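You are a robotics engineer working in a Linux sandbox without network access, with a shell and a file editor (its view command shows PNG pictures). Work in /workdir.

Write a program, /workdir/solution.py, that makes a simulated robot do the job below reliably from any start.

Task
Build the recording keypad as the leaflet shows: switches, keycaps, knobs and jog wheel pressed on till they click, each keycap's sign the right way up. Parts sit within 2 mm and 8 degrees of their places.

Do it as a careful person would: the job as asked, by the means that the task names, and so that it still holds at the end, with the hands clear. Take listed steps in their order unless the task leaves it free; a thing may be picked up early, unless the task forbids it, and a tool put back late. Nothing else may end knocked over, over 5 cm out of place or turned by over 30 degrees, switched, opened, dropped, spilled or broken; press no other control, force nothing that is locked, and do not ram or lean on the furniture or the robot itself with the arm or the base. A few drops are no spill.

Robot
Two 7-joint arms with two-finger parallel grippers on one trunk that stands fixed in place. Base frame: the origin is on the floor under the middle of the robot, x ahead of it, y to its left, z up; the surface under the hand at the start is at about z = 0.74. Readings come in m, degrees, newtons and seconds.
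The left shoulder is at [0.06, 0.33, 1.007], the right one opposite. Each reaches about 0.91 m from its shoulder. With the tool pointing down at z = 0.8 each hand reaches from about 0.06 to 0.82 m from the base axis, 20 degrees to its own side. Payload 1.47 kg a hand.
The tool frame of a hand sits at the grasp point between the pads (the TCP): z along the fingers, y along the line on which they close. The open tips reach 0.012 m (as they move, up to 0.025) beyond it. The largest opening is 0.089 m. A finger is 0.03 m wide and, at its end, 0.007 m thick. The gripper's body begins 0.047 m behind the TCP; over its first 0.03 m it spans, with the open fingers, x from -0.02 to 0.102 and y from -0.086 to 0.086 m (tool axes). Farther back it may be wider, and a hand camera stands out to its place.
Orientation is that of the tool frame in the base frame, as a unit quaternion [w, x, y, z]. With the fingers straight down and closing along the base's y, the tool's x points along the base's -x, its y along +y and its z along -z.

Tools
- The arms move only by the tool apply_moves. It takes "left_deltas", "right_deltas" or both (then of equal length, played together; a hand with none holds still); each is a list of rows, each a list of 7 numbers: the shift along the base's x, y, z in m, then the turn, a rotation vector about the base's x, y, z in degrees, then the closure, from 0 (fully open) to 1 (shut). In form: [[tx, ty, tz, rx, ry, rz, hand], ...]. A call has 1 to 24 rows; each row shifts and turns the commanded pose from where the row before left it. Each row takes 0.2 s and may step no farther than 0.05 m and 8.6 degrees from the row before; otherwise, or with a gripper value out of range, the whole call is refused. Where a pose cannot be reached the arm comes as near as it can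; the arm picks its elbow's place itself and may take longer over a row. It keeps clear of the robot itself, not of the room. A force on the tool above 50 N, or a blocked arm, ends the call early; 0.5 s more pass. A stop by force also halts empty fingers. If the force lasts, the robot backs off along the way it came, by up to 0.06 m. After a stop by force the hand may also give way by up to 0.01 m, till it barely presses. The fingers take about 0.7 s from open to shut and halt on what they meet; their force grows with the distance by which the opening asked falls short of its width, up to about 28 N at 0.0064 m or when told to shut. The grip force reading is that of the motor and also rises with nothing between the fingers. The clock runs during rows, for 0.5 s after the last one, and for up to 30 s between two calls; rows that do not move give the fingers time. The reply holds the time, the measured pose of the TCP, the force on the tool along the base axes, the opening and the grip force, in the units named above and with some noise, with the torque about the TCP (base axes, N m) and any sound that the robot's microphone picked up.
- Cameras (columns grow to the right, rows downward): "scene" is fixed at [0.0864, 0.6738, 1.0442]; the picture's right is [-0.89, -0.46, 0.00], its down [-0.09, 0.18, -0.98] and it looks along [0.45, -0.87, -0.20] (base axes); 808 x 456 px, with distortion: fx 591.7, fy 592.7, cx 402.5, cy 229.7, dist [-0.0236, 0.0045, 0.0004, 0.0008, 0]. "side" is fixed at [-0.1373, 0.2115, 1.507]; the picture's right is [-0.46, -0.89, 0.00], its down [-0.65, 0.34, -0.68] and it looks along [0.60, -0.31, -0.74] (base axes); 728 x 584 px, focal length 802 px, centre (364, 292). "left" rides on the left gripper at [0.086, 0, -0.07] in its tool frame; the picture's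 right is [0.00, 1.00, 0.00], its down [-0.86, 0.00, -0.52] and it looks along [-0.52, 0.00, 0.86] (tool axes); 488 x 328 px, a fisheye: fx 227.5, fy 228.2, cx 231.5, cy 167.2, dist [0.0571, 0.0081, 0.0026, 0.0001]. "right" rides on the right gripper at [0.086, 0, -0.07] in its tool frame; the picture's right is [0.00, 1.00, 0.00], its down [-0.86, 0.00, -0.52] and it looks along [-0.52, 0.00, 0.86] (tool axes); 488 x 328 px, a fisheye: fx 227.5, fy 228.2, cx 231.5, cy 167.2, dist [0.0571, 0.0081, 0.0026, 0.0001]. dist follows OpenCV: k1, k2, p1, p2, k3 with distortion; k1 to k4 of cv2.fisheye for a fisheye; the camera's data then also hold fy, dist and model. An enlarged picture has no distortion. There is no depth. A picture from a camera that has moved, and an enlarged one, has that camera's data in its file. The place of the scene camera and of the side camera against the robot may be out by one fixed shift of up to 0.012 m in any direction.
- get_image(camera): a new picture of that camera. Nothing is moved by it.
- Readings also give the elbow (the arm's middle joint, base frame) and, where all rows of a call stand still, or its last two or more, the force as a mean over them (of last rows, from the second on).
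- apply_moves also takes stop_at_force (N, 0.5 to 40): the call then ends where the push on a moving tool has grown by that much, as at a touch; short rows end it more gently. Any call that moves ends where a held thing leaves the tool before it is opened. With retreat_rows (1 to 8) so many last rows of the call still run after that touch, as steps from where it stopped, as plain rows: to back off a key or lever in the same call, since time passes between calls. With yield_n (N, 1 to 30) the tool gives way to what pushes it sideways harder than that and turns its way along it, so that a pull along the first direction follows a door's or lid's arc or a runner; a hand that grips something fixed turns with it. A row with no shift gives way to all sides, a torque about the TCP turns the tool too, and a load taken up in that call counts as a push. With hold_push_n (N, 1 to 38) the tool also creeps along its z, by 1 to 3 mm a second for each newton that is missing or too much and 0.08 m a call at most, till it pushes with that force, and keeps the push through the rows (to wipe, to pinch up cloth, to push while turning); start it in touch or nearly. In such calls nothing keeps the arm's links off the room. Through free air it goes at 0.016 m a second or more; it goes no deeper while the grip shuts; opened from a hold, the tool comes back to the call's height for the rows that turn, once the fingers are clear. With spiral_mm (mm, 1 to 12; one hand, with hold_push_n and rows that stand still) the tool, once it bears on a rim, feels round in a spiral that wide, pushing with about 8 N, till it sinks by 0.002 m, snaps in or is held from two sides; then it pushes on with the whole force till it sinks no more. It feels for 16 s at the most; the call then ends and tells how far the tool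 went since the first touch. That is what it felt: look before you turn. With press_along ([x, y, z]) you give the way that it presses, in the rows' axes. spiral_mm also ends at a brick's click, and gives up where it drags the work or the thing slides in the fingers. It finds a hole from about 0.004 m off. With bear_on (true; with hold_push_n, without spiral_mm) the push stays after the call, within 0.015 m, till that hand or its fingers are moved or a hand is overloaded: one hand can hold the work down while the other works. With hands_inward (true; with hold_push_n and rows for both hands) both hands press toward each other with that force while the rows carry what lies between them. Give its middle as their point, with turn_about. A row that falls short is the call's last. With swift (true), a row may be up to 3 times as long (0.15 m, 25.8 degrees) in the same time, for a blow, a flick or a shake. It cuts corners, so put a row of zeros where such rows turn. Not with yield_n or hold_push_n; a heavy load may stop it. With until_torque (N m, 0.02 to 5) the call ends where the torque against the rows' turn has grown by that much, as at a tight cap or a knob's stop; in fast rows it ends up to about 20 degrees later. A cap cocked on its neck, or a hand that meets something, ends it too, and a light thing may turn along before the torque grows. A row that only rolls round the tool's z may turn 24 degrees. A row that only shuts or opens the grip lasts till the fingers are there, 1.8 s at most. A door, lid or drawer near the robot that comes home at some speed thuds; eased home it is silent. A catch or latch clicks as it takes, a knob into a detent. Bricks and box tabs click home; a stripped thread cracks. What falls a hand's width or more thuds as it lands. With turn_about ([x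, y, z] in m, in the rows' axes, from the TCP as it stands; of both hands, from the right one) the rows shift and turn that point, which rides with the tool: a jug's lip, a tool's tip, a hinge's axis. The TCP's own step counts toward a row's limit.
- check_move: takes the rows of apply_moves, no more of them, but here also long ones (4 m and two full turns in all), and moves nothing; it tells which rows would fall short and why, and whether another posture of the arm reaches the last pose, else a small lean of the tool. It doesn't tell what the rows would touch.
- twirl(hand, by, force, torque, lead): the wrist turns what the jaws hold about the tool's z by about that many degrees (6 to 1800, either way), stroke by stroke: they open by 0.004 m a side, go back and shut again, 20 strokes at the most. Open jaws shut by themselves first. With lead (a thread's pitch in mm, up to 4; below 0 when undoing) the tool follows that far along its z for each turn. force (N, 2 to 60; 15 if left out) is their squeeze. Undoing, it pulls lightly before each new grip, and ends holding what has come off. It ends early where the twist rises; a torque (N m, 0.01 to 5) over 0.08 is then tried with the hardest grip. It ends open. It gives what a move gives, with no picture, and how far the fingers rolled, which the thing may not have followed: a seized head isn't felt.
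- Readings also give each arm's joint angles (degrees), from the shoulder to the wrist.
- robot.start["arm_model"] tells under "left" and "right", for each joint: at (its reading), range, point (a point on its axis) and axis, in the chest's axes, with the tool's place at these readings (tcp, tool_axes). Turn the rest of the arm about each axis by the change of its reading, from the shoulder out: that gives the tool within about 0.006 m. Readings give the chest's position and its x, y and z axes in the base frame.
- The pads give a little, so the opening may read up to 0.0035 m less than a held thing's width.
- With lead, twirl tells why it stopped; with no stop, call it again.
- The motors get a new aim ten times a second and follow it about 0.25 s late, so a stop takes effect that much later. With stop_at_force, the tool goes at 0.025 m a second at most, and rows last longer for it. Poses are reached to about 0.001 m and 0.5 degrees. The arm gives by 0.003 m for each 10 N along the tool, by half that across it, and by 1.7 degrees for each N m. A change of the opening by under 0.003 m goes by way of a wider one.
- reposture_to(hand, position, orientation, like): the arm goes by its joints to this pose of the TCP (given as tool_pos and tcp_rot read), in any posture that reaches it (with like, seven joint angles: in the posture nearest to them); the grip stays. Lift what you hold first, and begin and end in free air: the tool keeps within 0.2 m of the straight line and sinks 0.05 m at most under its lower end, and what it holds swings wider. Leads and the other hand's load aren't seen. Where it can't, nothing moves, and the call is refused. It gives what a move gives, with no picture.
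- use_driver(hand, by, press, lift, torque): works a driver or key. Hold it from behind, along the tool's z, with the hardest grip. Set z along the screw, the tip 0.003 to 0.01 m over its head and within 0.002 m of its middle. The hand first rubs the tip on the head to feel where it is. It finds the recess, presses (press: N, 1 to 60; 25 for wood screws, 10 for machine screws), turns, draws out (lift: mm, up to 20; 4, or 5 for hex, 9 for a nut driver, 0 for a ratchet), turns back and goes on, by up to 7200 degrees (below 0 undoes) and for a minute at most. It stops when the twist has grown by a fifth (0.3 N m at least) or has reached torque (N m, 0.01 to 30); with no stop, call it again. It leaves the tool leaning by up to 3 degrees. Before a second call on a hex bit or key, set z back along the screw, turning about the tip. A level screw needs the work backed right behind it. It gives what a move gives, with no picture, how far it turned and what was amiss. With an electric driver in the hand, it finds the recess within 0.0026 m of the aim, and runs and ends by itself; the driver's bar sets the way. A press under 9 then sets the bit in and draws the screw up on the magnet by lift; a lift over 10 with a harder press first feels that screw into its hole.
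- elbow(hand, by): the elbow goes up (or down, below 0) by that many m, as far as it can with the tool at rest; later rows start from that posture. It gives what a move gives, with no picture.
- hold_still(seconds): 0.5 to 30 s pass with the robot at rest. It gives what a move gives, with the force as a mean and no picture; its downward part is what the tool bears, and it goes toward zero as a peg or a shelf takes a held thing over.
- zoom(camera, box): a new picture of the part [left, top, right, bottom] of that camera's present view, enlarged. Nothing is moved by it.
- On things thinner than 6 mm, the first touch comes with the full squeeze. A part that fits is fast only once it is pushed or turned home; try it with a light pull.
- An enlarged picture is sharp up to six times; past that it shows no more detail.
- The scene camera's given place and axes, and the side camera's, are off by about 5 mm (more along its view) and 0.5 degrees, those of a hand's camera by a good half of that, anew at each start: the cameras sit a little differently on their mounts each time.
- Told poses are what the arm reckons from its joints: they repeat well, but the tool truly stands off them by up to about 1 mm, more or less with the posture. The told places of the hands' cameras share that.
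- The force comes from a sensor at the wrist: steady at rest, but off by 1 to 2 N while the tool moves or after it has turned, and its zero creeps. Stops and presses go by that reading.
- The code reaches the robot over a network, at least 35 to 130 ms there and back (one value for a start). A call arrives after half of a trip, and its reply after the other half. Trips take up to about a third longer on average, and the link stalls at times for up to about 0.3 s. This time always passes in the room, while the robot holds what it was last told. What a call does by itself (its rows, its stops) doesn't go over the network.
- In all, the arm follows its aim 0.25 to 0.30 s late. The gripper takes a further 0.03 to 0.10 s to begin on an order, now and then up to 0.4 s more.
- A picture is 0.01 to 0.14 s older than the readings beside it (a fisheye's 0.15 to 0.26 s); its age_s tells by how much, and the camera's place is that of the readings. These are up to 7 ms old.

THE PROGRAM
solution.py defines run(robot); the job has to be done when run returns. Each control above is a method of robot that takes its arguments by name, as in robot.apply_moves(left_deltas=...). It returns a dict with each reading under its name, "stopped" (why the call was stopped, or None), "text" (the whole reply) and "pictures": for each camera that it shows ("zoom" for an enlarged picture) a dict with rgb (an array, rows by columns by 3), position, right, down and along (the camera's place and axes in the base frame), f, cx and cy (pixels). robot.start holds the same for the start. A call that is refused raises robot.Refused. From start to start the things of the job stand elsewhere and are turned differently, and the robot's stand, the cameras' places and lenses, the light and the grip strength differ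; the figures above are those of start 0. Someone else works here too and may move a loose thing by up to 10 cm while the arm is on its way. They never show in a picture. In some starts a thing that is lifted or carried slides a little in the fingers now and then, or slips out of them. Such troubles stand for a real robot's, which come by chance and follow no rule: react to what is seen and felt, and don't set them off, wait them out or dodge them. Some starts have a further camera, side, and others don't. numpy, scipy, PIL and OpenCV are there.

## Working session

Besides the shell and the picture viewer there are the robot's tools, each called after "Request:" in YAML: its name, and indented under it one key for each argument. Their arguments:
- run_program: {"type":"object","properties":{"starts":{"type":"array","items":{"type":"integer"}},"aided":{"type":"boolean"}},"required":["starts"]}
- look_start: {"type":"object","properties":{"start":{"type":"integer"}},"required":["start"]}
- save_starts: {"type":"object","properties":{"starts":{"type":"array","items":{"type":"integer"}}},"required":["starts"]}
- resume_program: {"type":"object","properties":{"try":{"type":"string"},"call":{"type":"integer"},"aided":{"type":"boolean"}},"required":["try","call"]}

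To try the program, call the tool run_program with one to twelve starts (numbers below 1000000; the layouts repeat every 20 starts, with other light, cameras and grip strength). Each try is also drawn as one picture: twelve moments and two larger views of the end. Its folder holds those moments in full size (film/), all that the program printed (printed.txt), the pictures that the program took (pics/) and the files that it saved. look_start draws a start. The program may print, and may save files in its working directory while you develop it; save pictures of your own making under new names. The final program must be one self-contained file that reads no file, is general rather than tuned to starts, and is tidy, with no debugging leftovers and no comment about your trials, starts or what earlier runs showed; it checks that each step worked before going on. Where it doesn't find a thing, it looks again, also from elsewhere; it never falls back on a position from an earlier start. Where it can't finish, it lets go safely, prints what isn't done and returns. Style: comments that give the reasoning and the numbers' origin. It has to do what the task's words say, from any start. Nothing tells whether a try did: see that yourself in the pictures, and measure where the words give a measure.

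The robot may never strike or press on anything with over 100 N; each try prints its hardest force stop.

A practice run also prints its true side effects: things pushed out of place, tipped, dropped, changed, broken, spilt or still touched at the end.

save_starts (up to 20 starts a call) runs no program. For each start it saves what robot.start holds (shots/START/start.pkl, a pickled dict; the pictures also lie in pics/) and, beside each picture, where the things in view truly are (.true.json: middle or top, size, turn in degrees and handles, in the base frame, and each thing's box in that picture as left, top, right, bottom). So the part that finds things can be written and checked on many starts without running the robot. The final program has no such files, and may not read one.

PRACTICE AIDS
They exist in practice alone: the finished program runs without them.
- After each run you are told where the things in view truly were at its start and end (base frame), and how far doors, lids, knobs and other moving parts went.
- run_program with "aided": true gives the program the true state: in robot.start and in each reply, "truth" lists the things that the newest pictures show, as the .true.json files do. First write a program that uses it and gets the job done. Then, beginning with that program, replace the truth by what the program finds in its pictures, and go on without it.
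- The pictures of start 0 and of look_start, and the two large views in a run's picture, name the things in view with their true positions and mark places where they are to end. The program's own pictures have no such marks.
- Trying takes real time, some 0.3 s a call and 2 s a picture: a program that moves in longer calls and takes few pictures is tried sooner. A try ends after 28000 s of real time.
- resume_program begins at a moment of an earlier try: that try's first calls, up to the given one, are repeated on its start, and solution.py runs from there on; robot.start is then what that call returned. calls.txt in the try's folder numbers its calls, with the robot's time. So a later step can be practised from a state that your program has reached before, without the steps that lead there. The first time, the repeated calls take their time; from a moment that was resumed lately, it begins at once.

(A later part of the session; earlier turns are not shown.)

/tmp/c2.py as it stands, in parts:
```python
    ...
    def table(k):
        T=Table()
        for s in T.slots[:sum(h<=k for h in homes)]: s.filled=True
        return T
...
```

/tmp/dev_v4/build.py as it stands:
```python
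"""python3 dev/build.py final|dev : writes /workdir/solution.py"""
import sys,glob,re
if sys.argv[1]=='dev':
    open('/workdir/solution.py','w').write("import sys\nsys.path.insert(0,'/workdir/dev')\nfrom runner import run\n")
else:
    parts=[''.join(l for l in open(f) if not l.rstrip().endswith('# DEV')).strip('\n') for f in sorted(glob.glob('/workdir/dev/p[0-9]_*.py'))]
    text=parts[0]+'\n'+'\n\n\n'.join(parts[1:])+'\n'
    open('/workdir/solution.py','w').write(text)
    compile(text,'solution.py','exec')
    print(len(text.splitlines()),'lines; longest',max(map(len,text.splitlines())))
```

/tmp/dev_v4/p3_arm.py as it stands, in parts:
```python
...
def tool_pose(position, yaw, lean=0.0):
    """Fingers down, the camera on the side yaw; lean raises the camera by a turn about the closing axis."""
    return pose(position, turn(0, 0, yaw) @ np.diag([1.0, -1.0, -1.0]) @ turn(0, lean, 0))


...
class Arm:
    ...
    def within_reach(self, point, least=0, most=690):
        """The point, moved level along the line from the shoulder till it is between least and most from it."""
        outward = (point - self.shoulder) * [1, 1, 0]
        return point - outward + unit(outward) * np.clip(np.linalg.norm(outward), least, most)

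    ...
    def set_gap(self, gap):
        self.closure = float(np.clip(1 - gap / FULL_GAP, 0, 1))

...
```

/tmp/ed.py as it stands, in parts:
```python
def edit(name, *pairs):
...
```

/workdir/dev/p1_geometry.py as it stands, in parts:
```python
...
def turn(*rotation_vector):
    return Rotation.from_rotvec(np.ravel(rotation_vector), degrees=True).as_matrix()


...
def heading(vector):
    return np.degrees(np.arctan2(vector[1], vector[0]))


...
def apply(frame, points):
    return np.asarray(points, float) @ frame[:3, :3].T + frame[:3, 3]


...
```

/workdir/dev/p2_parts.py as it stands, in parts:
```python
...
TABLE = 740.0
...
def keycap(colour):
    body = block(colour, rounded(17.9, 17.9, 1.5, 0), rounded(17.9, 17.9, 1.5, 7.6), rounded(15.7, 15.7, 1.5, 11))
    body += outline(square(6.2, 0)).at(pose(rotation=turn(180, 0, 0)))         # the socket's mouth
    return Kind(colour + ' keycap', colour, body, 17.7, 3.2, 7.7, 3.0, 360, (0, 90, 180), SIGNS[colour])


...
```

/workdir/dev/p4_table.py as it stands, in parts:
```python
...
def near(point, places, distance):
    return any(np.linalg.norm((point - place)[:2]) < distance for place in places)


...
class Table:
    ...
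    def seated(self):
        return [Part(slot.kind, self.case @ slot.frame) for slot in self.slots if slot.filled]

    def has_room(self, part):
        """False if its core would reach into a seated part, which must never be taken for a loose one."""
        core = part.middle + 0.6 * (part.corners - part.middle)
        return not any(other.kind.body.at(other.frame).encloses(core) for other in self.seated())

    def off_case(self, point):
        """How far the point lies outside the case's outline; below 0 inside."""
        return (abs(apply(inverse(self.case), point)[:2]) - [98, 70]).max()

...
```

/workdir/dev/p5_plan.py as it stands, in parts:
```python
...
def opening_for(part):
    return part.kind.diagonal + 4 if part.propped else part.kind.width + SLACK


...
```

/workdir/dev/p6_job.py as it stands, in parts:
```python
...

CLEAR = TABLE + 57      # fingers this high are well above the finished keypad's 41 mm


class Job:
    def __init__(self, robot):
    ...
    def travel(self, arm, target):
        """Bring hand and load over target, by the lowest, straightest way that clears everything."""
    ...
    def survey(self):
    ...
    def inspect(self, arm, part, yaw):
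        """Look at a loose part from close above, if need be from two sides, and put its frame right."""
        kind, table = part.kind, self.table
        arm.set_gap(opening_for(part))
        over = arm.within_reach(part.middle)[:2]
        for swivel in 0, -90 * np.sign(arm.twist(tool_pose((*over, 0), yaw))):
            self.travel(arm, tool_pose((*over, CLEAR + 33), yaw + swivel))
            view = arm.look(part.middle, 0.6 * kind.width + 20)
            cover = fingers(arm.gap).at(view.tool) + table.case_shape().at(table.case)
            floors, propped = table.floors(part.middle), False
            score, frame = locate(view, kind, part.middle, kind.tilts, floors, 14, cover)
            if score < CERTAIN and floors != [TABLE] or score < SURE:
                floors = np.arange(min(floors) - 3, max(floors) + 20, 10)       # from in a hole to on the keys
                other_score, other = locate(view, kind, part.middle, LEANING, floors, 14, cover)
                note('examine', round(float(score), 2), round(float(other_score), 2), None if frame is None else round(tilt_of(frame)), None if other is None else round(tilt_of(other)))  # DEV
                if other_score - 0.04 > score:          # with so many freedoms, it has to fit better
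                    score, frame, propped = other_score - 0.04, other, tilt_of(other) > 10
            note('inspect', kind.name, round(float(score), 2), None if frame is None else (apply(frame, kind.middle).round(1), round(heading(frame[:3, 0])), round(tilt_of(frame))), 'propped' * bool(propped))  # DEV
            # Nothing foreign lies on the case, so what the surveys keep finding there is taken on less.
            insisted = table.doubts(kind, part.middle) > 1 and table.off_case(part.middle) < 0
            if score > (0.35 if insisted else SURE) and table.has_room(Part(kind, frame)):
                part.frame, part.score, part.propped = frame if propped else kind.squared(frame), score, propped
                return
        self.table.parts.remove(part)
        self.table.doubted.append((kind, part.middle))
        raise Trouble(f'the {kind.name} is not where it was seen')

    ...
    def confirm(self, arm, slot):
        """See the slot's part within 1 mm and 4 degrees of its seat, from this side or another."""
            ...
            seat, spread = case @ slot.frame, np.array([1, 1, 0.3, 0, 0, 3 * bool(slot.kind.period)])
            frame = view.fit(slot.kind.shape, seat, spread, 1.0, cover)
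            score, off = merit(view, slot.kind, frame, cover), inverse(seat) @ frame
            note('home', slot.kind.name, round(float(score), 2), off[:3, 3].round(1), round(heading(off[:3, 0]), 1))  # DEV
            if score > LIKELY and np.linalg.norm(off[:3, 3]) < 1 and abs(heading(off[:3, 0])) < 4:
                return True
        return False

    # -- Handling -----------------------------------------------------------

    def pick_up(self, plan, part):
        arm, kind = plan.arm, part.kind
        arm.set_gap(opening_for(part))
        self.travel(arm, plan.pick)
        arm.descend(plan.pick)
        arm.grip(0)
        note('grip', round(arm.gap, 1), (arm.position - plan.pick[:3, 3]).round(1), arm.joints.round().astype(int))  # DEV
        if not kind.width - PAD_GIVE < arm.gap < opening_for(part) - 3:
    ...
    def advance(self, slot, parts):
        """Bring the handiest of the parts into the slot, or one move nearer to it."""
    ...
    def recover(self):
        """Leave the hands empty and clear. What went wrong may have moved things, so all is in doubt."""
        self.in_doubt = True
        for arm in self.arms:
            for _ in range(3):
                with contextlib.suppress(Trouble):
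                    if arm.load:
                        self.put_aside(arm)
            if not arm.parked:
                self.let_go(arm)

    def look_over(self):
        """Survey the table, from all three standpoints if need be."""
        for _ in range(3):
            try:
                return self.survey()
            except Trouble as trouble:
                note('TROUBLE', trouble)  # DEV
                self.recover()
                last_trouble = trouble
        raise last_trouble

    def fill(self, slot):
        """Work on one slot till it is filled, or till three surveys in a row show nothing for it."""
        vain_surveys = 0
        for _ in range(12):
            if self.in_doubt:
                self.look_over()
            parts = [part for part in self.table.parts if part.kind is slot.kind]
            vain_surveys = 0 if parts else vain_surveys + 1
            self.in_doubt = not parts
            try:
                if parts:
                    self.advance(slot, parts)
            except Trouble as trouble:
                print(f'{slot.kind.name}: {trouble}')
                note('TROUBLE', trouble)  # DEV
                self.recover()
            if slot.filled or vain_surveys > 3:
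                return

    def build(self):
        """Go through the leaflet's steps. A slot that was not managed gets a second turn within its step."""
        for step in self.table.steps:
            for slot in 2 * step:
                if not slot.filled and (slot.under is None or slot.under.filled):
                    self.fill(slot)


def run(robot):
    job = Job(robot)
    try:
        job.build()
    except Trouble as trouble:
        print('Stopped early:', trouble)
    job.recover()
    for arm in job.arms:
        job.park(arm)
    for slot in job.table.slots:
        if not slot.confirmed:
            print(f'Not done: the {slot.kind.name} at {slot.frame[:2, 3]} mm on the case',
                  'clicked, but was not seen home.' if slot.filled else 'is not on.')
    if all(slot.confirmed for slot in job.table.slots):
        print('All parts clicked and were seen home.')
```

```bash
cd /workdir; cp -r dev /tmp/dev_v5; cat > /tmp/e1.py <<'E'
import sys; sys.path.insert(0,'/tmp')
from ed import edit
edit('p6_job.py',
("""CLEAR = TABLE + 57      # fingers this high are well above the finished keypad's 41 mm
""","""CLEAR = TABLE + 57      # fingers this high are well above the finished keypad's 41 mm
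# A fit to a picture that shows nothing of what was sought may also break down in the arithmetic.
SETBACKS = Trouble, ValueError, cv2.error
"""),
("""        arm.set_gap(opening_for(part))
        self.travel(arm, plan.pick)
""","""        arm.set_gap(opening_for(part))
        self.unconfirm_near(part.middle)
        self.travel(arm, plan.pick)
"""),
("""    # -- Handling -----------------------------------------------------------
""","""    def unconfirm_near(self, point):
        \"\"\"The fingers are to work at a loose part here, and may disturb the seated ones round it.\"\"\"
        for slot in self.table.in_sight():
            if self.table.off_case(point) < 0 and near(point, [apply(self.table.case, slot.frame[:3, 3])], 45):
                slot.confirmed = False

    def recheck(self):
        \"\"\"Look at each seated part that is in doubt. One that has popped off is to be put on again.\"\"\"
        for slot in self.table.in_sight():
            if not slot.confirmed:
                place = apply(self.table.case, slot.frame[:3, 3])
                arm = min(self.arms, key=lambda arm: np.linalg.norm(place - arm.shoulder))
                self.travel(arm, tool_pose((*arm.within_reach(place, 300)[:2], CLEAR + 25),
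                                           heading(place - arm.shoulder)))
                slot.confirmed = self.confirm(arm, slot)
                if not slot.confirmed and sum(arm.clicks for arm in self.arms) < len(self.table.seated()):
                    slot.filled, self.in_doubt = False, True

    # -- Handling -----------------------------------------------------------
"""),
("""                with contextlib.suppress(Trouble):
                    if arm.load:""","""                with contextlib.suppress(*SETBACKS):
                    if arm.load:"""),
("""                return self.survey()
            except Trouble as trouble:""","""                return self.survey()
            except SETBACKS as trouble:"""),
("""                    self.advance(slot, parts)
            except Trouble as trouble:""","""                    self.advance(slot, parts)
            except SETBACKS as trouble:"""),
(("    def build(self):","def run(robot):"),'''    def build(self):
        """Go through the leaflet's steps. After each, all slots so far that are not filled get another turn."""
        so_far = []
        for step in self.table.steps:
            so_far += step
            for slots in step, so_far:
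                for slot in slots:
                    if not slot.filled and (slot.under is None or slot.under.filled):
                        self.fill(slot)
                try:
                    self.recheck()
                except SETBACKS:
                    self.recover()


'''),
("""        job.build()
    except Trouble as trouble:""","""        job.build()
    except SETBACKS as trouble:"""),
)
edit('p4_table.py',
("""    def has_room(self, part):""","""    def in_sight(self):
        \"\"\"The filled slots, but for switches under a keycap.\"\"\"
        filled = [slot for slot in self.slots if slot.filled]
        return [slot for slot in filled if not any(other.under is slot for other in filled)]

    def has_room(self, part):"""))
E
python3 /tmp/e1.py; python3 dev/build.py final; python3 dev/build.py dev; timeout 100 python3 -c "
import sys; sys.path.insert(0,'dev'); import p6_job"
```

```text
1646 lines; longest 120
```

Request:
run_program:
  starts: [100,101,102,103,104,105,106,107,108,109,115,117]

```text
start 100: the program ran to its end; ended at 978 s after 591 calls; force stops 0; side effects: none; picture: runs/017_start100/film.png
truly, at the start (base frame, m): keypad case middle [0.326, -0.034, 0.757], turned -179.0 degrees; key switch middle [0.26, 0.135, 0.749], turned 103.0 degrees; key switch middle [0.303, 0.083, 0.749], turned -5.0 degrees; key switch middle [0.369, 0.069, 0.749], turned -148.0 degrees; key switch middle [0.387, 0.115, 0.754], turned -90.0 degrees; key switch middle [0.544, 0.171, 0.749], turned 171.0 degrees; key switch middle [0.437, 0.175, 0.754], turned -90.0 degrees; key switch middle [0.437, 0.145, 0.754], turned -90.0 degrees; key switch middle [0.534, 0.024, 0.749], turned -116.0 degrees; blue keycap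 middle [0.503, -0.183, 0.745], turned -66.0 degrees; black keycap middle [0.465, -0.396, 0.745], turned 80.0 degrees; green keycap middle [0.545, -0.304, 0.745], turned -117.0 degrees; red keycap middle [0.464, -0.09, 0.745], turned 11.0 degrees; orange keycap middle [0.431, -0.324, 0.745], turned 29.0 degrees; purple keycap middle [0.337, -0.149, 0.745], turned -179.0 degrees; yellow keycap middle [0.494, -0.231, 0.745], turned -94.0 degrees
truly, at the end (base frame, m): keypad case middle [0.325, -0.033, 0.757], turned -178.0 degrees; key switch middle [0.321, 0.012, 0.763], turned 1.0 degrees; key switch middle [0.396, 0.015, 0.763], turned 1.0 degrees; key switch middle [0.346, 0.013, 0.763], turned -179.0 degrees; key switch middle [0.371, 0.014, 0.763], turned -89.0 degrees; key switch middle [0.347, -0.032, 0.763], turned 92.0 degrees; key switch middle [0.322, -0.033, 0.763], turned -179.0 degrees; key switch middle [0.372, -0.031, 0.763], turned -178.0 degrees; key switch middle [0.397, -0.03, 0.763], turned -88.0 degrees; blue keycap middle [0.396, 0.015, 0.775], turned -179.0 degrees; black keycap middle [0.371, 0.014, 0.775], turned -178.0 degrees; green keycap middle [0.346, 0.013, 0.775], turned -179.0 degrees; red keycap middle [0.321, 0.012, 0.775], turned -179.0 degrees; orange keycap middle [0.397, -0.03, 0.775], turned -178.0 degrees; purple keycap middle [0.372, -0.031, 0.775], turned -178.0 degrees; yellow keycap middle [0.347, -0.032, 0.775], turned -178.0 degrees
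switch: the fingers did not close on the switch
switch: the arm fell short
switch: the arm fell short
switch: the arm fell short
All parts clicked and were seen home.
real 1899

start 101: the program ran to its end; ended at 640 s after 430 calls; force stops 0; side effects: none; picture: runs/017_start101/film.png
truly, at the start (base frame, m): keypad case middle [0.515, 0.077, 0.757], turned 173.0 degrees; key switch middle [0.638, 0.327, 0.749], turned -140.0 degrees; key switch middle [0.407, 0.299, 0.749], turned -157.0 degrees; key switch middle [0.534, 0.291, 0.754], turned -88.0 degrees; key switch middle [0.417, 0.24, 0.749], turned 97.0 degrees; key switch middle [0.673, 0.315, 0.749], turned 97.0 degrees; key switch middle [0.582, 0.323, 0.754], turned -88.0 degrees; key switch middle [0.583, 0.293, 0.754], turned -88.0 degrees; key switch middle [0.717, 0.195, 0.749], turned 50.0 degrees; blue keycap middle [0.594, -0.124, 0.745], turned -101.0 degrees; black keycap middle [0.508, -0.155, 0.745], turned -66.0 degrees; green keycap middle [0.61, -0.053, 0.745], turned -120.0 degrees; red keycap middle [0.536, -0.092, 0.745], turned -114.0 degrees; orange keycap middle [0.564, -0.191, 0.745], turned -165.0 degrees; purple keycap middle [0.497, -0.05, 0.745], turned 39.0 degrees; yellow keycap middle [0.66, 0.116, 0.745], turned -165.0 degrees
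truly, at the end (base frame, m): keypad case middle [0.515, 0.077, 0.757], turned 173.0 degrees; key switch middle [0.542, 0.12, 0.763], turned 173.0 degrees; key switch middle [0.537, 0.076, 0.763], turned 174.0 degrees; key switch middle [0.562, 0.073, 0.763], turned -96.0 degrees; key switch middle [0.587, 0.07, 0.763], turned 84.0 degrees; key switch middle [0.592, 0.115, 0.763], turned 84.0 degrees; key switch middle [0.567, 0.117, 0.763], turned -97.0 degrees; key switch middle [0.512, 0.079, 0.763], turned 174.0 degrees; key switch middle [0.518, 0.123, 0.763], turned 83.0 degrees; blue keycap middle [0.592, 0.115, 0.775], turned 174.0 degrees; black keycap middle [0.567, 0.117, 0.775], turned 174.0 degrees; green keycap middle [0.542, 0.12, 0.775], turned 174.0 degrees; red keycap middle [0.518, 0.123, 0.775], turned 174.0 degrees; orange keycap middle [0.587, 0.07, 0.775], turned 174.0 degrees; purple keycap middle [0.562, 0.073, 0.775], turned 174.0 degrees; yellow keycap middle [0.537, 0.076, 0.775], turned 174.0 degrees
All parts clicked and were seen home.
real 1283

start 102: the program ran to its end; ended at 654 s after 452 calls; force stops 0; side effects: none; picture: runs/017_start102/film.png
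truly, at the start (base frame, m): keypad case middle [0.441, 0.071, 0.757], turned -3.0 degrees; key switch middle [0.404, 0.319, 0.749], turned -69.0 degrees; key switch middle [0.477, 0.359, 0.749], turned -149.0 degrees; key switch middle [0.487, 0.245, 0.754], turned -90.0 degrees; key switch middle [0.595, 0.227, 0.749], turned -102.0 degrees; key switch middle [0.572, 0.311, 0.749], turned -144.0 degrees; key switch middle [0.701, 0.232, 0.749], turned 65.0 degrees; key switch middle [0.537, 0.245, 0.754], turned -90.0 degrees; key switch middle [0.537, 0.215, 0.754], turned -90.0 degrees; blue keycap middle [0.625, -0.054, 0.745], turned -118.0 degrees; black keycap middle [0.503, -0.251, 0.745], turned 162.0 degrees; green keycap middle [0.616, -0.12, 0.745], turned -7.0 degrees; red keycap middle [0.5, -0.142, 0.745], turned 18.0 degrees; orange keycap middle [0.556, -0.147, 0.745], turned 60.0 degrees; purple keycap middle [0.585, -0.071, 0.745], turned -67.0 degrees; yellow keycap middle [0.63, 0.09, 0.745], turned 122.0 degrees
truly, at the end (base frame, m): keypad case middle [0.441, 0.071, 0.757], turned -3.0 degrees; key switch middle [0.369, 0.074, 0.763], turned -93.0 degrees; key switch middle [0.394, 0.073, 0.763], turned 177.0 degrees; key switch middle [0.419, 0.072, 0.763], turned -93.0 degrees; key switch middle [0.444, 0.07, 0.763], turned -93.0 degrees; key switch middle [0.442, 0.025, 0.763], turned 177.0 degrees; key switch middle [0.367, 0.029, 0.763], turned -4.0 degrees; key switch middle [0.392, 0.028, 0.763], turned 177.0 degrees; key switch middle [0.417, 0.027, 0.763], turned -93.0 degrees; blue keycap middle [0.367, 0.029, 0.775], turned -3.0 degrees; black keycap middle [0.392, 0.028, 0.775], turned -3.0 degrees; green keycap middle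 [0.417, 0.027, 0.775], turned -3.0 degrees; red keycap middle [0.442, 0.025, 0.775], turned -2.0 degrees; orange keycap middle [0.369, 0.074, 0.775], turned -3.0 degrees; purple keycap middle [0.394, 0.073, 0.775], turned -3.0 degrees; yellow keycap middle [0.419, 0.072, 0.775], turned -3.0 degrees
All parts clicked and were seen home.
real 1102

start 103: the program ran to its end; ended at 698 s after 464 calls; force stops 0; side effects: none; picture: runs/017_start103/film.png
truly, at the start (base frame, m): keypad case middle [0.578, 0.062, 0.757], turned -98.0 degrees; key switch middle [0.373, 0.274, 0.749], turned -50.0 degrees; key switch middle [0.338, 0.265, 0.749], turned 97.0 degrees; key switch middle [0.32, 0.121, 0.749], turned 168.0 degrees; key switch middle [0.437, 0.215, 0.754], turned -90.0 degrees; key switch middle [0.487, 0.305, 0.754], turned -90.0 degrees; key switch middle [0.487, 0.275, 0.754], turned -90.0 degrees; key switch middle [0.487, 0.245, 0.754], turned -90.0 degrees; key switch middle [0.487, 0.215, 0.754], turned -90.0 degrees; blue keycap middle [0.484, -0.127, 0.745], turned -109.0 degrees; black keycap middle [0.437, -0.212, 0.745], turned 168.0 degrees; green keycap middle [0.64, -0.163, 0.745], turned -42.0 degrees; red keycap middle [0.378, -0.067, 0.745], turned 108.0 degrees; orange keycap middle [0.466, -0.248, 0.745], turned -172.0 degrees; purple keycap middle [0.421, -0.162, 0.745], turned 39.0 degrees; yellow keycap middle [0.594, -0.145, 0.745], turned -179.0 degrees
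truly, at the end (base frame, m): keypad case middle [0.577, 0.062, 0.757], turned -98.0 degrees; key switch middle [0.538, 0.115, 0.763], turned -9.0 degrees; key switch middle [0.542, 0.14, 0.763], turned 172.0 degrees; key switch middle [0.579, 0.084, 0.763], turned 172.0 degrees; key switch middle [0.583, 0.109, 0.763], turned -8.0 degrees; key switch middle [0.576, 0.06, 0.763], turned -98.0 degrees; key switch middle [0.531, 0.066, 0.763], turned -98.0 degrees; key switch middle [0.535, 0.091, 0.763], turned -98.0 degrees; key switch middle [0.586, 0.134, 0.763], turned -98.0 degrees; blue keycap middle [0.542, 0.14, 0.775], turned -98.0 degrees; black keycap middle [0.538, 0.115, 0.775], turned -98.0 degrees; green keycap middle [0.535, 0.091, 0.775], turned -98.0 degrees; red keycap middle [0.531, 0.066, 0.775], turned -97.0 degrees; orange keycap middle [0.586, 0.134, 0.775], turned -98.0 degrees; purple keycap middle [0.583, 0.109, 0.775], turned -98.0 degrees; yellow keycap middle [0.579, 0.084, 0.775], turned -98.0 degrees
yellow keycap: the fingers did not close on the yellow keycap
All parts clicked and were seen home.
real 1367

start 104: the program ran to its end; ended at 619 s after 425 calls; force stops 0; side effects: none; picture: runs/017_start104/film.png
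truly, at the start (base frame, m): keypad case middle [0.551, 0.118, 0.757], turned -153.0 degrees; key switch middle [0.336, 0.275, 0.749], turned 105.0 degrees; key switch middle [0.327, 0.217, 0.749], turned 56.0 degrees; key switch middle [0.365, 0.314, 0.749], turned 75.0 degrees; key switch middle [0.365, 0.205, 0.749], turned -20.0 degrees; key switch middle [0.487, 0.355, 0.754], turned -90.0 degrees; key switch middle [0.373, 0.376, 0.749], turned 155.0 degrees; key switch middle [0.487, 0.295, 0.754], turned -90.0 degrees; key switch middle [0.487, 0.265, 0.754], turned -90.0 degrees; blue keycap middle [0.421, -0.036, 0.745], turned -29.0 degrees; black keycap middle [0.302, -0.037, 0.745], turned -29.0 degrees; green keycap middle [0.592, -0.019, 0.745], turned 88.0 degrees; red keycap middle [0.37, 0.018, 0.745], turned -137.0 degrees; orange keycap middle [0.424, -0.184, 0.745], turned -108.0 degrees; purple keycap middle [0.304, -0.105, 0.745], turned 91.0 degrees; yellow keycap middle [0.545, -0.071, 0.745], turned -89.0 degrees
truly, at the end (base frame, m): keypad case middle [0.551, 0.118, 0.757], turned -153.0 degrees; key switch middle [0.592, 0.141, 0.763], turned 117.0 degrees; key switch middle [0.57, 0.129, 0.763], turned 28.0 degrees; key switch middle [0.548, 0.118, 0.763], turned 28.0 degrees; key switch middle [0.571, 0.181, 0.763], turned 27.0 degrees; key switch middle [0.593, 0.192, 0.763], turned -153.0 degrees; key switch middle [0.614, 0.152, 0.763], turned 118.0 degrees; key switch middle [0.549, 0.169, 0.763], turned -151.0 degrees; key switch middle [0.527, 0.158, 0.763], turned -62.0 degrees; blue keycap middle [0.593, 0.192, 0.775], turned -152.0 degrees; black keycap middle [0.571, 0.181, 0.775], turned -153.0 degrees; green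 keycap middle [0.549, 0.169, 0.775], turned -153.0 degrees; red keycap middle [0.527, 0.158, 0.775], turned -152.0 degrees; orange keycap middle [0.614, 0.152, 0.775], turned -152.0 degrees; purple keycap middle [0.592, 0.141, 0.775], turned -153.0 degrees; yellow keycap middle [0.57, 0.129, 0.775], turned -153.0 degrees
All parts clicked and were seen home.
real 1051

start 105: the program ran to its end; ended at 719 s after 465 calls; force stops 0; side effects: none; picture: runs/017_start105/film.png
truly, at the start (base frame, m): keypad case middle [0.52, 0.058, 0.757], turned -66.0 degrees; key switch middle [0.292, 0.216, 0.749], turned -174.0 degrees; key switch middle [0.332, 0.233, 0.749], turned 65.0 degrees; key switch middle [0.374, 0.241, 0.749], turned 134.0 degrees; key switch middle [0.437, 0.215, 0.754], turned -90.0 degrees; key switch middle [0.61, 0.245, 0.749], turned -82.0 degrees; key switch middle [0.487, 0.275, 0.754], turned -90.0 degrees; key switch middle [0.487, 0.245, 0.754], turned -90.0 degrees; key switch middle [0.487, 0.215, 0.754], turned -90.0 degrees; blue keycap middle [0.469, -0.182, 0.745], turned -73.0 degrees; black keycap middle [0.314, -0.206, 0.745], turned -50.0 degrees; green keycap middle [0.413, -0.091, 0.745], turned 174.0 degrees; red keycap middle [0.369, -0.024, 0.745], turned 27.0 degrees; orange keycap middle [0.395, -0.216, 0.745], turned 128.0 degrees; purple keycap middle [0.349, -0.151, 0.745], turned -65.0 degrees; yellow keycap middle [0.575, -0.086, 0.745], turned -89.0 degrees
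truly, at the end (base frame, m): keypad case middle [0.519, 0.058, 0.757], turned -66.0 degrees; key switch middle [0.468, 0.059, 0.763], turned -156.0 degrees; key switch middle [0.52, 0.054, 0.763], turned 24.0 degrees; key switch middle [0.479, 0.036, 0.763], turned 114.0 degrees; key switch middle [0.499, 0.1, 0.763], turned -66.0 degrees; key switch middle [0.509, 0.077, 0.763], turned -66.0 degrees; key switch middle [0.458, 0.082, 0.763], turned -156.0 degrees; key switch middle [0.448, 0.104, 0.763], turned -66.0 degrees; key switch middle [0.489, 0.123, 0.763], turned -66.0 degrees; blue keycap middle [0.448, 0.104, 0.775], turned -66.0 degrees; black keycap middle [0.458, 0.082, 0.775], turned -66.0 degrees; green keycap middle [0.468, 0.059, 0.775], turned -66.0 degrees; red keycap middle [0.479, 0.036, 0.775], turned -65.0 degrees; orange keycap middle [0.489, 0.123, 0.775], turned -66.0 degrees; purple keycap middle [0.499, 0.1, 0.775], turned -65.0 degrees; yellow keycap middle [0.509, 0.077, 0.775], turned -66.0 degrees
switch: the switch is not where it was seen
All parts clicked and were seen home.
real 1396

start 106: the program ran to its end; ended at 575 s after 417 calls; force stops 0; side effects: none; picture: runs/017_start106/film.png
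truly, at the start (base frame, m): keypad case middle [0.409, -0.034, 0.757], turned -95.0 degrees; key switch middle [0.366, 0.138, 0.749], turned -86.0 degrees; key switch middle [0.487, 0.175, 0.754], turned -90.0 degrees; key switch middle [0.487, 0.145, 0.754], turned -90.0 degrees; key switch middle [0.424, 0.143, 0.749], turned 82.0 degrees; key switch middle [0.408, 0.217, 0.749], turned -4.0 degrees; key switch middle [0.537, 0.175, 0.754], turned -90.0 degrees; key switch middle [0.537, 0.145, 0.754], turned -90.0 degrees; key switch middle [0.635, 0.027, 0.749], turned 6.0 degrees; blue keycap middle [0.484, -0.169, 0.745], turned -109.0 degrees; black keycap middle [0.464, -0.345, 0.745], turned -54.0 degrees; green keycap middle [0.534, -0.277, 0.745], turned -90.0 degrees; red keycap middle [0.515, -0.071, 0.745], turned 12.0 degrees; orange keycap middle [0.575, -0.229, 0.745], turned 17.0 degrees; purple keycap middle [0.423, -0.28, 0.745], turned -24.0 degrees; yellow keycap middle [0.643, -0.069, 0.745], turned -158.0 degrees
truly, at the end (base frame, m): keypad case middle [0.408, -0.035, 0.757], turned -94.0 degrees; key switch middle [0.411, 0.012, 0.763], turned -95.0 degrees; key switch middle [0.368, 0.041, 0.763], turned -95.0 degrees; key switch middle [0.409, -0.013, 0.763], turned -94.0 degrees; key switch middle [0.413, 0.037, 0.763], turned 176.0 degrees; key switch middle [0.366, 0.016, 0.763], turned -4.0 degrees; key switch middle [0.362, -0.034, 0.763], turned -94.0 degrees; key switch middle [0.407, -0.038, 0.763], turned -94.0 degrees; key switch middle [0.364, -0.009, 0.763], turned -5.0 degrees; blue keycap middle [0.368, 0.041, 0.775], turned -95.0 degrees; black keycap middle [0.366, 0.016, 0.775], turned -94.0 degrees; green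 keycap middle [0.364, -0.009, 0.775], turned -94.0 degrees; red keycap middle [0.362, -0.034, 0.775], turned -94.0 degrees; orange keycap middle [0.413, 0.037, 0.775], turned -94.0 degrees; purple keycap middle [0.411, 0.012, 0.775], turned -94.0 degrees; yellow keycap middle [0.409, -0.013, 0.775], turned -94.0 degrees
All parts clicked and were seen home.
real 976

start 107: the program ran to its end; ended at 836 s after 509 calls; force stops 0; side effects: none; picture: runs/017_start107/film.png
truly, at the start (base frame, m): keypad case middle [0.327, -0.088, 0.757], turned -177.0 degrees; key switch middle [0.394, 0.248, 0.754], turned -93.0 degrees; key switch middle [0.392, 0.218, 0.754], turned -93.0 degrees; key switch middle [0.339, 0.163, 0.749], turned -8.0 degrees; key switch middle [0.335, 0.029, 0.749], turned -98.0 degrees; key switch middle [0.444, 0.245, 0.754], turned -93.0 degrees; key switch middle [0.442, 0.215, 0.754], turned -93.0 degrees; key switch middle [0.441, 0.185, 0.754], turned -93.0 degrees; key switch middle [0.44, 0.093, 0.749], turned -38.0 degrees; blue keycap middle [0.477, -0.264, 0.745], turned 144.0 degrees; black keycap middle [0.33, -0.296, 0.745], turned 111.0 degrees; green keycap middle [0.561, -0.221, 0.745], turned -29.0 degrees; red keycap middle [0.315, -0.189, 0.745], turned -96.0 degrees; orange keycap middle [0.52, -0.345, 0.745], turned -140.0 degrees; purple keycap middle [0.411, -0.263, 0.745], turned -13.0 degrees; yellow keycap middle [0.488, -0.195, 0.745], turned -82.0 degrees
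truly, at the end (base frame, m): keypad case middle [0.323, -0.09, 0.757], turned -177.0 degrees; key switch middle [0.368, -0.041, 0.763], turned -177.0 degrees; key switch middle [0.32, -0.089, 0.763], turned -176.0 degrees; key switch middle [0.345, -0.087, 0.763], turned 3.0 degrees; key switch middle [0.395, -0.085, 0.763], turned -87.0 degrees; key switch middle [0.392, -0.04, 0.763], turned -177.0 degrees; key switch middle [0.343, -0.043, 0.763], turned -177.0 degrees; key switch middle [0.318, -0.044, 0.763], turned -176.0 degrees; key switch middle [0.37, -0.086, 0.763], turned -87.0 degrees; blue keycap middle [0.392, -0.04, 0.775], turned -176.0 degrees; black keycap middle [0.368, -0.041, 0.775], turned -177.0 degrees; green keycap middle [0.343, -0.043, 0.775], turned -177.0 degrees; red keycap middle [0.318, -0.044, 0.775], turned -177.0 degrees; orange keycap middle [0.395, -0.085, 0.775], turned -176.0 degrees; purple keycap middle [0.37, -0.086, 0.775], turned -176.0 degrees; yellow keycap middle [0.345, -0.087, 0.775], turned -177.0 degrees
switch: the switch has popped out again
red keycap: the red keycap has popped out again
Not done: the switch at [  3. -46.] mm on the case clicked, but was not seen home.
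real 1581

start 108: the program ran to its end; ended at 781 s after 531 calls; force stops 0; side effects: none; picture: runs/017_start108/film.png
truly, at the start (base frame, m): keypad case middle [0.462, 0.06, 0.757], turned -90.0 degrees; key switch middle [0.396, 0.294, 0.754], turned -95.0 degrees; key switch middle [0.271, 0.248, 0.749], turned 38.0 degrees; key switch middle [0.498, 0.272, 0.749], turned -38.0 degrees; key switch middle [0.289, 0.117, 0.749], turned -109.0 degrees; key switch middle [0.445, 0.336, 0.748], turned -81.0 degrees; key switch middle [0.443, 0.26, 0.754], turned -95.0 degrees; key switch middle [0.441, 0.23, 0.754], turned -95.0 degrees; key switch middle [0.439, 0.201, 0.754], turned -95.0 degrees; blue keycap middle [0.369, -0.169, 0.745], turned 73.0 degrees; black keycap middle [0.306, -0.227, 0.745], turned 91.0 degrees; green keycap middle [0.493, -0.224, 0.745], turned -86.0 degrees; red keycap middle [0.308, -0.047, 0.745], turned -145.0 degrees; orange keycap middle [0.337, -0.296, 0.745], turned -163.0 degrees; purple keycap middle [0.337, -0.124, 0.745], turned -148.0 degrees; yellow keycap middle [0.603, -0.039, 0.745], turned -62.0 degrees
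truly, at the end (base frame, m): keypad case middle [0.462, 0.06, 0.757], turned -90.0 degrees; key switch middle [0.415, 0.107, 0.763], turned -90.0 degrees; key switch middle [0.415, 0.082, 0.763], turned 0.0 degrees; key switch middle [0.415, 0.132, 0.763], turned -90.0 degrees; key switch middle [0.46, 0.107, 0.763], turned -90.0 degrees; key switch middle [0.416, 0.057, 0.763], turned 90.0 degrees; key switch middle [0.46, 0.082, 0.763], turned -90.0 degrees; key switch middle [0.461, 0.057, 0.763], turned -90.0 degrees; key switch middle [0.46, 0.132, 0.763], turned -89.0 degrees; blue keycap middle [0.415, 0.132, 0.775], turned -89.0 degrees; black keycap middle [0.415, 0.107, 0.775], turned -90.0 degrees; green keycap middle [0.415, 0.082, 0.775], turned -90.0 degrees; red keycap middle [0.416, 0.057, 0.775], turned -90.0 degrees; orange keycap middle [0.46, 0.132, 0.775], turned -90.0 degrees; purple keycap middle [0.46, 0.107, 0.775], turned -89.0 degrees; yellow keycap middle [0.46, 0.082, 0.775], turned -90.0 degrees
switch: the fingers did not close on the switch
switch: the switch does not go in
All parts clicked and were seen home.
real 1669

start 109: the program ran to its end; ended at 666 s after 451 calls; force stops 0; side effects: none; picture: runs/017_start109/film.png
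truly, at the start (base frame, m): keypad case middle [0.462, 0.16, 0.757], turned -90.0 degrees; key switch middle [0.307, 0.316, 0.749], turned -78.0 degrees; key switch middle [0.353, 0.378, 0.749], turned 34.0 degrees; key switch middle [0.263, 0.282, 0.749], turned -79.0 degrees; key switch middle [0.246, 0.244, 0.749], turned -40.0 degrees; key switch middle [0.513, 0.471, 0.749], turned -133.0 degrees; key switch middle [0.437, 0.375, 0.754], turned -90.0 degrees; key switch middle [0.437, 0.345, 0.754], turned -90.0 degrees; key switch middle [0.318, 0.257, 0.749], turned 134.0 degrees; blue keycap middle [0.391, -0.044, 0.745], turned -69.0 degrees; black keycap middle [0.355, -0.165, 0.745], turned 19.0 degrees; green keycap middle [0.49, -0.07, 0.745], turned 168.0 degrees; red keycap middle [0.322, 0.19, 0.745], turned 112.0 degrees; orange keycap middle [0.341, -0.103, 0.745], turned -12.0 degrees; purple keycap middle [0.247, 0.012, 0.745], turned 60.0 degrees; yellow keycap middle [0.511, -0.026, 0.745], turned 99.0 degrees
truly, at the end (base frame, m): keypad case middle [0.46, 0.16, 0.757], turned -89.0 degrees; key switch middle [0.414, 0.181, 0.763], turned -88.0 degrees; key switch middle [0.414, 0.156, 0.763], turned 91.0 degrees; key switch middle [0.414, 0.231, 0.763], turned -89.0 degrees; key switch middle [0.414, 0.206, 0.763], turned -90.0 degrees; key switch middle [0.459, 0.182, 0.763], turned -179.0 degrees; key switch middle [0.459, 0.207, 0.763], turned -89.0 degrees; key switch middle [0.459, 0.232, 0.763], turned -89.0 degrees; key switch middle [0.459, 0.157, 0.763], turned 91.0 degrees; blue keycap middle [0.414, 0.231, 0.775], turned -89.0 degrees; black keycap middle [0.414, 0.206, 0.775], turned -90.0 degrees; green keycap middle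 [0.414, 0.181, 0.775], turned -89.0 degrees; red keycap middle [0.414, 0.156, 0.775], turned -89.0 degrees; orange keycap middle [0.459, 0.232, 0.775], turned -90.0 degrees; purple keycap middle [0.459, 0.207, 0.775], turned -89.0 degrees; yellow keycap middle [0.459, 0.182, 0.775], turned -89.0 degrees
All parts clicked and were seen home.
real 1288

start 115: the program ran to its end; ended at 759 s after 508 calls; force stops 0; side effects: none; picture: runs/017_start115/film.png
truly, at the start (base frame, m): keypad case middle [0.587, 0.096, 0.757], turned -173.0 degrees; key switch middle [0.41, 0.367, 0.749], turned 84.0 degrees; key switch middle [0.376, 0.281, 0.749], turned -118.0 degrees; key switch middle [0.365, 0.319, 0.749], turned 138.0 degrees; key switch middle [0.446, 0.151, 0.749], turned -145.0 degrees; key switch middle [0.537, 0.355, 0.754], turned -90.0 degrees; key switch middle [0.646, 0.286, 0.749], turned -179.0 degrees; key switch middle [0.537, 0.295, 0.754], turned -90.0 degrees; key switch middle [0.515, 0.21, 0.749], turned -110.0 degrees; blue keycap middle [0.488, -0.108, 0.745], turned 70.0 degrees; black keycap middle [0.384, -0.169, 0.745], turned 149.0 degrees; green keycap middle [0.578, -0.082, 0.745], turned -98.0 degrees; red keycap middle [0.396, 0.067, 0.745], turned -90.0 degrees; orange keycap middle [0.467, -0.229, 0.745], turned 153.0 degrees; purple keycap middle [0.435, -0.023, 0.745], turned 33.0 degrees; yellow keycap middle [0.582, -0.037, 0.745], turned -93.0 degrees
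truly, at the end (base frame, m): keypad case middle [0.587, 0.096, 0.757], turned -173.0 degrees; key switch middle [0.603, 0.144, 0.763], turned 97.0 degrees; key switch middle [0.578, 0.141, 0.763], turned -173.0 degrees; key switch middle [0.628, 0.147, 0.763], turned 98.0 degrees; key switch middle [0.608, 0.1, 0.763], turned -172.0 degrees; key switch middle [0.653, 0.151, 0.763], turned -83.0 degrees; key switch middle [0.658, 0.106, 0.763], turned -173.0 degrees; key switch middle [0.633, 0.103, 0.763], turned -83.0 degrees; key switch middle [0.584, 0.097, 0.763], turned -83.0 degrees; blue keycap middle [0.653, 0.151, 0.775], turned -173.0 degrees; black keycap middle [0.628, 0.147, 0.775], turned -172.0 degrees; green keycap middle [0.603, 0.144, 0.775], turned -173.0 degrees; red keycap middle [0.578, 0.141, 0.775], turned -173.0 degrees; orange keycap middle [0.658, 0.106, 0.775], turned -173.0 degrees; purple keycap middle [0.633, 0.103, 0.775], turned -172.0 degrees; yellow keycap middle [0.608, 0.1, 0.775], turned -173.0 degrees
blue keycap: the fingers did not close on the blue keycap
red keycap: the part has slipped out of the fingers
All parts clicked and were seen home.
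real 1287

start 117: the program ran to its end; ended at 700 s after 465 calls; force stops 0; side effects: none; picture: runs/017_start117/film.png
truly, at the start (base frame, m): keypad case middle [0.404, 0.131, 0.757], turned 21.0 degrees; key switch middle [0.531, 0.362, 0.754], turned -94.0 degrees; key switch middle [0.441, 0.285, 0.749], turned -88.0 degrees; key switch middle [0.376, 0.297, 0.749], turned -83.0 degrees; key switch middle [0.525, 0.273, 0.754], turned -94.0 degrees; key switch middle [0.581, 0.359, 0.754], turned -94.0 degrees; key switch middle [0.579, 0.329, 0.754], turned -94.0 degrees; key switch middle [0.577, 0.299, 0.754], turned -94.0 degrees; key switch middle [0.574, 0.269, 0.754], turned -94.0 degrees; blue keycap middle [0.603, -0.123, 0.745], turned -93.0 degrees; black keycap middle [0.344, -0.22, 0.745], turned 150.0 degrees; green keycap middle [0.434, -0.031, 0.745], turned 42.0 degrees; red keycap middle [0.364, -0.021, 0.745], turned -9.0 degrees; orange keycap middle [0.474, -0.177, 0.745], turned 15.0 degrees; purple keycap middle [0.298, -0.026, 0.745], turned 173.0 degrees; yellow keycap middle [0.627, 0.11, 0.745], turned 50.0 degrees
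truly, at the end (base frame, m): keypad case middle [0.402, 0.131, 0.757], turned 21.0 degrees; key switch middle [0.358, 0.113, 0.763], turned -160.0 degrees; key switch middle [0.421, 0.089, 0.763], turned -160.0 degrees; key switch middle [0.335, 0.105, 0.763], turned -160.0 degrees; key switch middle [0.382, 0.122, 0.763], turned -159.0 degrees; key switch middle [0.351, 0.063, 0.763], turned -160.0 degrees; key switch middle [0.405, 0.131, 0.763], turned -160.0 degrees; key switch middle [0.374, 0.071, 0.763], turned -160.0 degrees; key switch middle [0.397, 0.08, 0.763], turned -160.0 degrees; blue keycap middle [0.351, 0.063, 0.775], turned 21.0 degrees; black keycap middle [0.374, 0.071, 0.775], turned 21.0 degrees; green keycap middle [0.397, 0.08, 0.775], turned 20.0 degrees; red keycap middle [0.421, 0.089, 0.775], turned 20.0 degrees; orange keycap middle [0.335, 0.105, 0.775], turned 20.0 degrees; purple keycap middle [0.358, 0.113, 0.775], turned 20.0 degrees; yellow keycap middle [0.382, 0.122, 0.775], turned 19.0 degrees
orange keycap: the orange keycap has popped out again
Not done: the switch at [-72.  -1.] mm on the case clicked, but was not seen home.
Not done: the switch at [-47.  -1.] mm on the case clicked, but was not seen home.
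Not done: the switch at [-72. -46.] mm on the case clicked, but was not seen home.
real 1359
```

```bash
cd /workdir; timeout 100 python3 dev/summ.py 017_start100 017_start107 017_start117 017_start108
```

```text
== 017_start100 t972
  min inspect 0.67 hold 0.60 case 0.51 home 0.61
   42 t70 mount right 3 [ 0.86 3.23 10.51 0.04 -0.08 -0.05 0.29 -8.23 0.04] 0.3
   42 survey 20 []
   44 t105 plan right 5.1 move [393. 115. 780.] tw -53 lean 0 [302. 195. 740.] -65 [-6. 0. 25.9]
   78 t152 TROUBLE the fingers did not close on the switch
   102 survey 19 ['switch:0.48@233,208/T99']
   197 t334 plan left 5.1 move [374. 72. 770.] tw -109 lean 15 [302. 110. 740.] -107 [ 0. 0. 21.]
   231 t386 plan right 5.0 move [234. 207. 768.] tw 44 lean 0 [242. 204. 749.] 89 [-0. -0. 20.]
   243 t404 plan right 1.5 move [215. 213. 770.] tw 86 lean -34 [233. 207. 740.] 90 [-3. 0. 29.5]
   244 t407 TROUBLE the arm fell short
   267 survey 13 ['pink k:0.50@551,229/T87', 'switch:0.35@725,244/T77']
   267 t429 note stay 187
   269 t467 TROUBLE the arm fell short
   292 survey 13 ['black:0.49@465,-396/T180', 'switch:0.46@231,208/T97']
   297 t530 plan right 1.8 move [211. 214. 766.] tw -94 lean 62 [490. -8. 740.] -95 [-5.5 0. 28.5]
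   298 t533 TROUBLE the arm fell short
   321 survey 13 ['switch:0.47@231,208/T98']
   323 t592 plan left 22.4 move [242. 203. 768.] tw 15 lean 0 [489. -16. 749.] -71 [-11. -0. 20.]
   335 t612 plan left 1.5 move [500. 13. 766.] tw -74 lean 62 [492. -8. 740.] -60 [-5.5 0. 28.5]
   546 t899 press False [0.3 0.5] [0.6 0.5 9.6] [-0.1 -0.2 0.2] True
   547 t903 press more spiral True [ 0.6 -0.7 -3.5] [0.4 0.5 0.1] ): it sank and bears again, or is held fro
== 017_start107 t830
  min inspect 0.76 hold 0.73 case 0.65 home 0.71
   42 survey 20 ['switch:0.39@442,185']
   115 t200 TROUBLE the switch has popped out again
   138 survey 17 []
   140 t250 examine 0.61 0.82 0 0
   140 t250 plan left 5.0 move [315. -89. 791.] tw -119 lean 0 [305. 75. 740.] -131 [-6. 0. 25.9]
   385 t630 TROUBLE the red keycap has popped out again
   408 survey 5 ['red ke:0.40@318,-43']
   410 t677 examine 0.48 0.88 0 0
== 017_start117 t693
  min inspect 0.75 hold 0.75 case 0.56 home 0.68
   43 survey 20 ['switch:0.39@530,362']
   209 t313 TROUBLE the orange keycap has popped out again
   232 survey 12 ['orange:0.40@335,105']
   234 t360 examine 0.43 0.82 0 0
== 017_start108 t776
  min inspect 0.76 hold 0.64 case 0.66 home 0.57
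   43 t71 mount right 4 [ 1.48 4.71 -5.33 -0.2 0.29 0.11 -0.73 -0.98 -0.75] 0.99
   43 survey 20 ['switch:0.52@445,337/T98']
   65 t132 TROUBLE the fingers did not close on the switch
   90 survey 19 ['switch:0.55@445,337/T98', 'switch:0.41@442,231']
   200 t320 press False [0.3 0.5] [1. 1.5 1.9] [-0.6 -0.8 7. ] False
   201 t322 press more False [1.2 1. 1.6] [-2.2 -0.7 12.3] False
   212 t332 press False [0.4 0.6] [1.1 1.2 1.6] [-1.2 -1. 7.9] False
   213 t333 press more False [0.9 1. 1.5] [-2.4 -1.4 11.6] False
   223 t344 press False [1.2 0.8] [ 2.4 1.5 14.5] [0.7 1. 0.5] True
   224 t345 TROUBLE the switch does not go in
   254 survey 14 ['switch:0.50@445,336/T98']
   272 t432 plan left 1.9 move [441. 358. 766.] tw -85 lean 62 [ 465. -128. 740.] -90 [-5.5 0. 28.5]
   524 t772 press False [-0. -0.3] [ 0.5 -0.2 9.9] [-0.1 0. -0.7] True
   525 t774 press more spiral True [-0.3 -0.2 -0.9] [-0.1 -0.1 0.4] ): it sank and bears again, or is held fro
```

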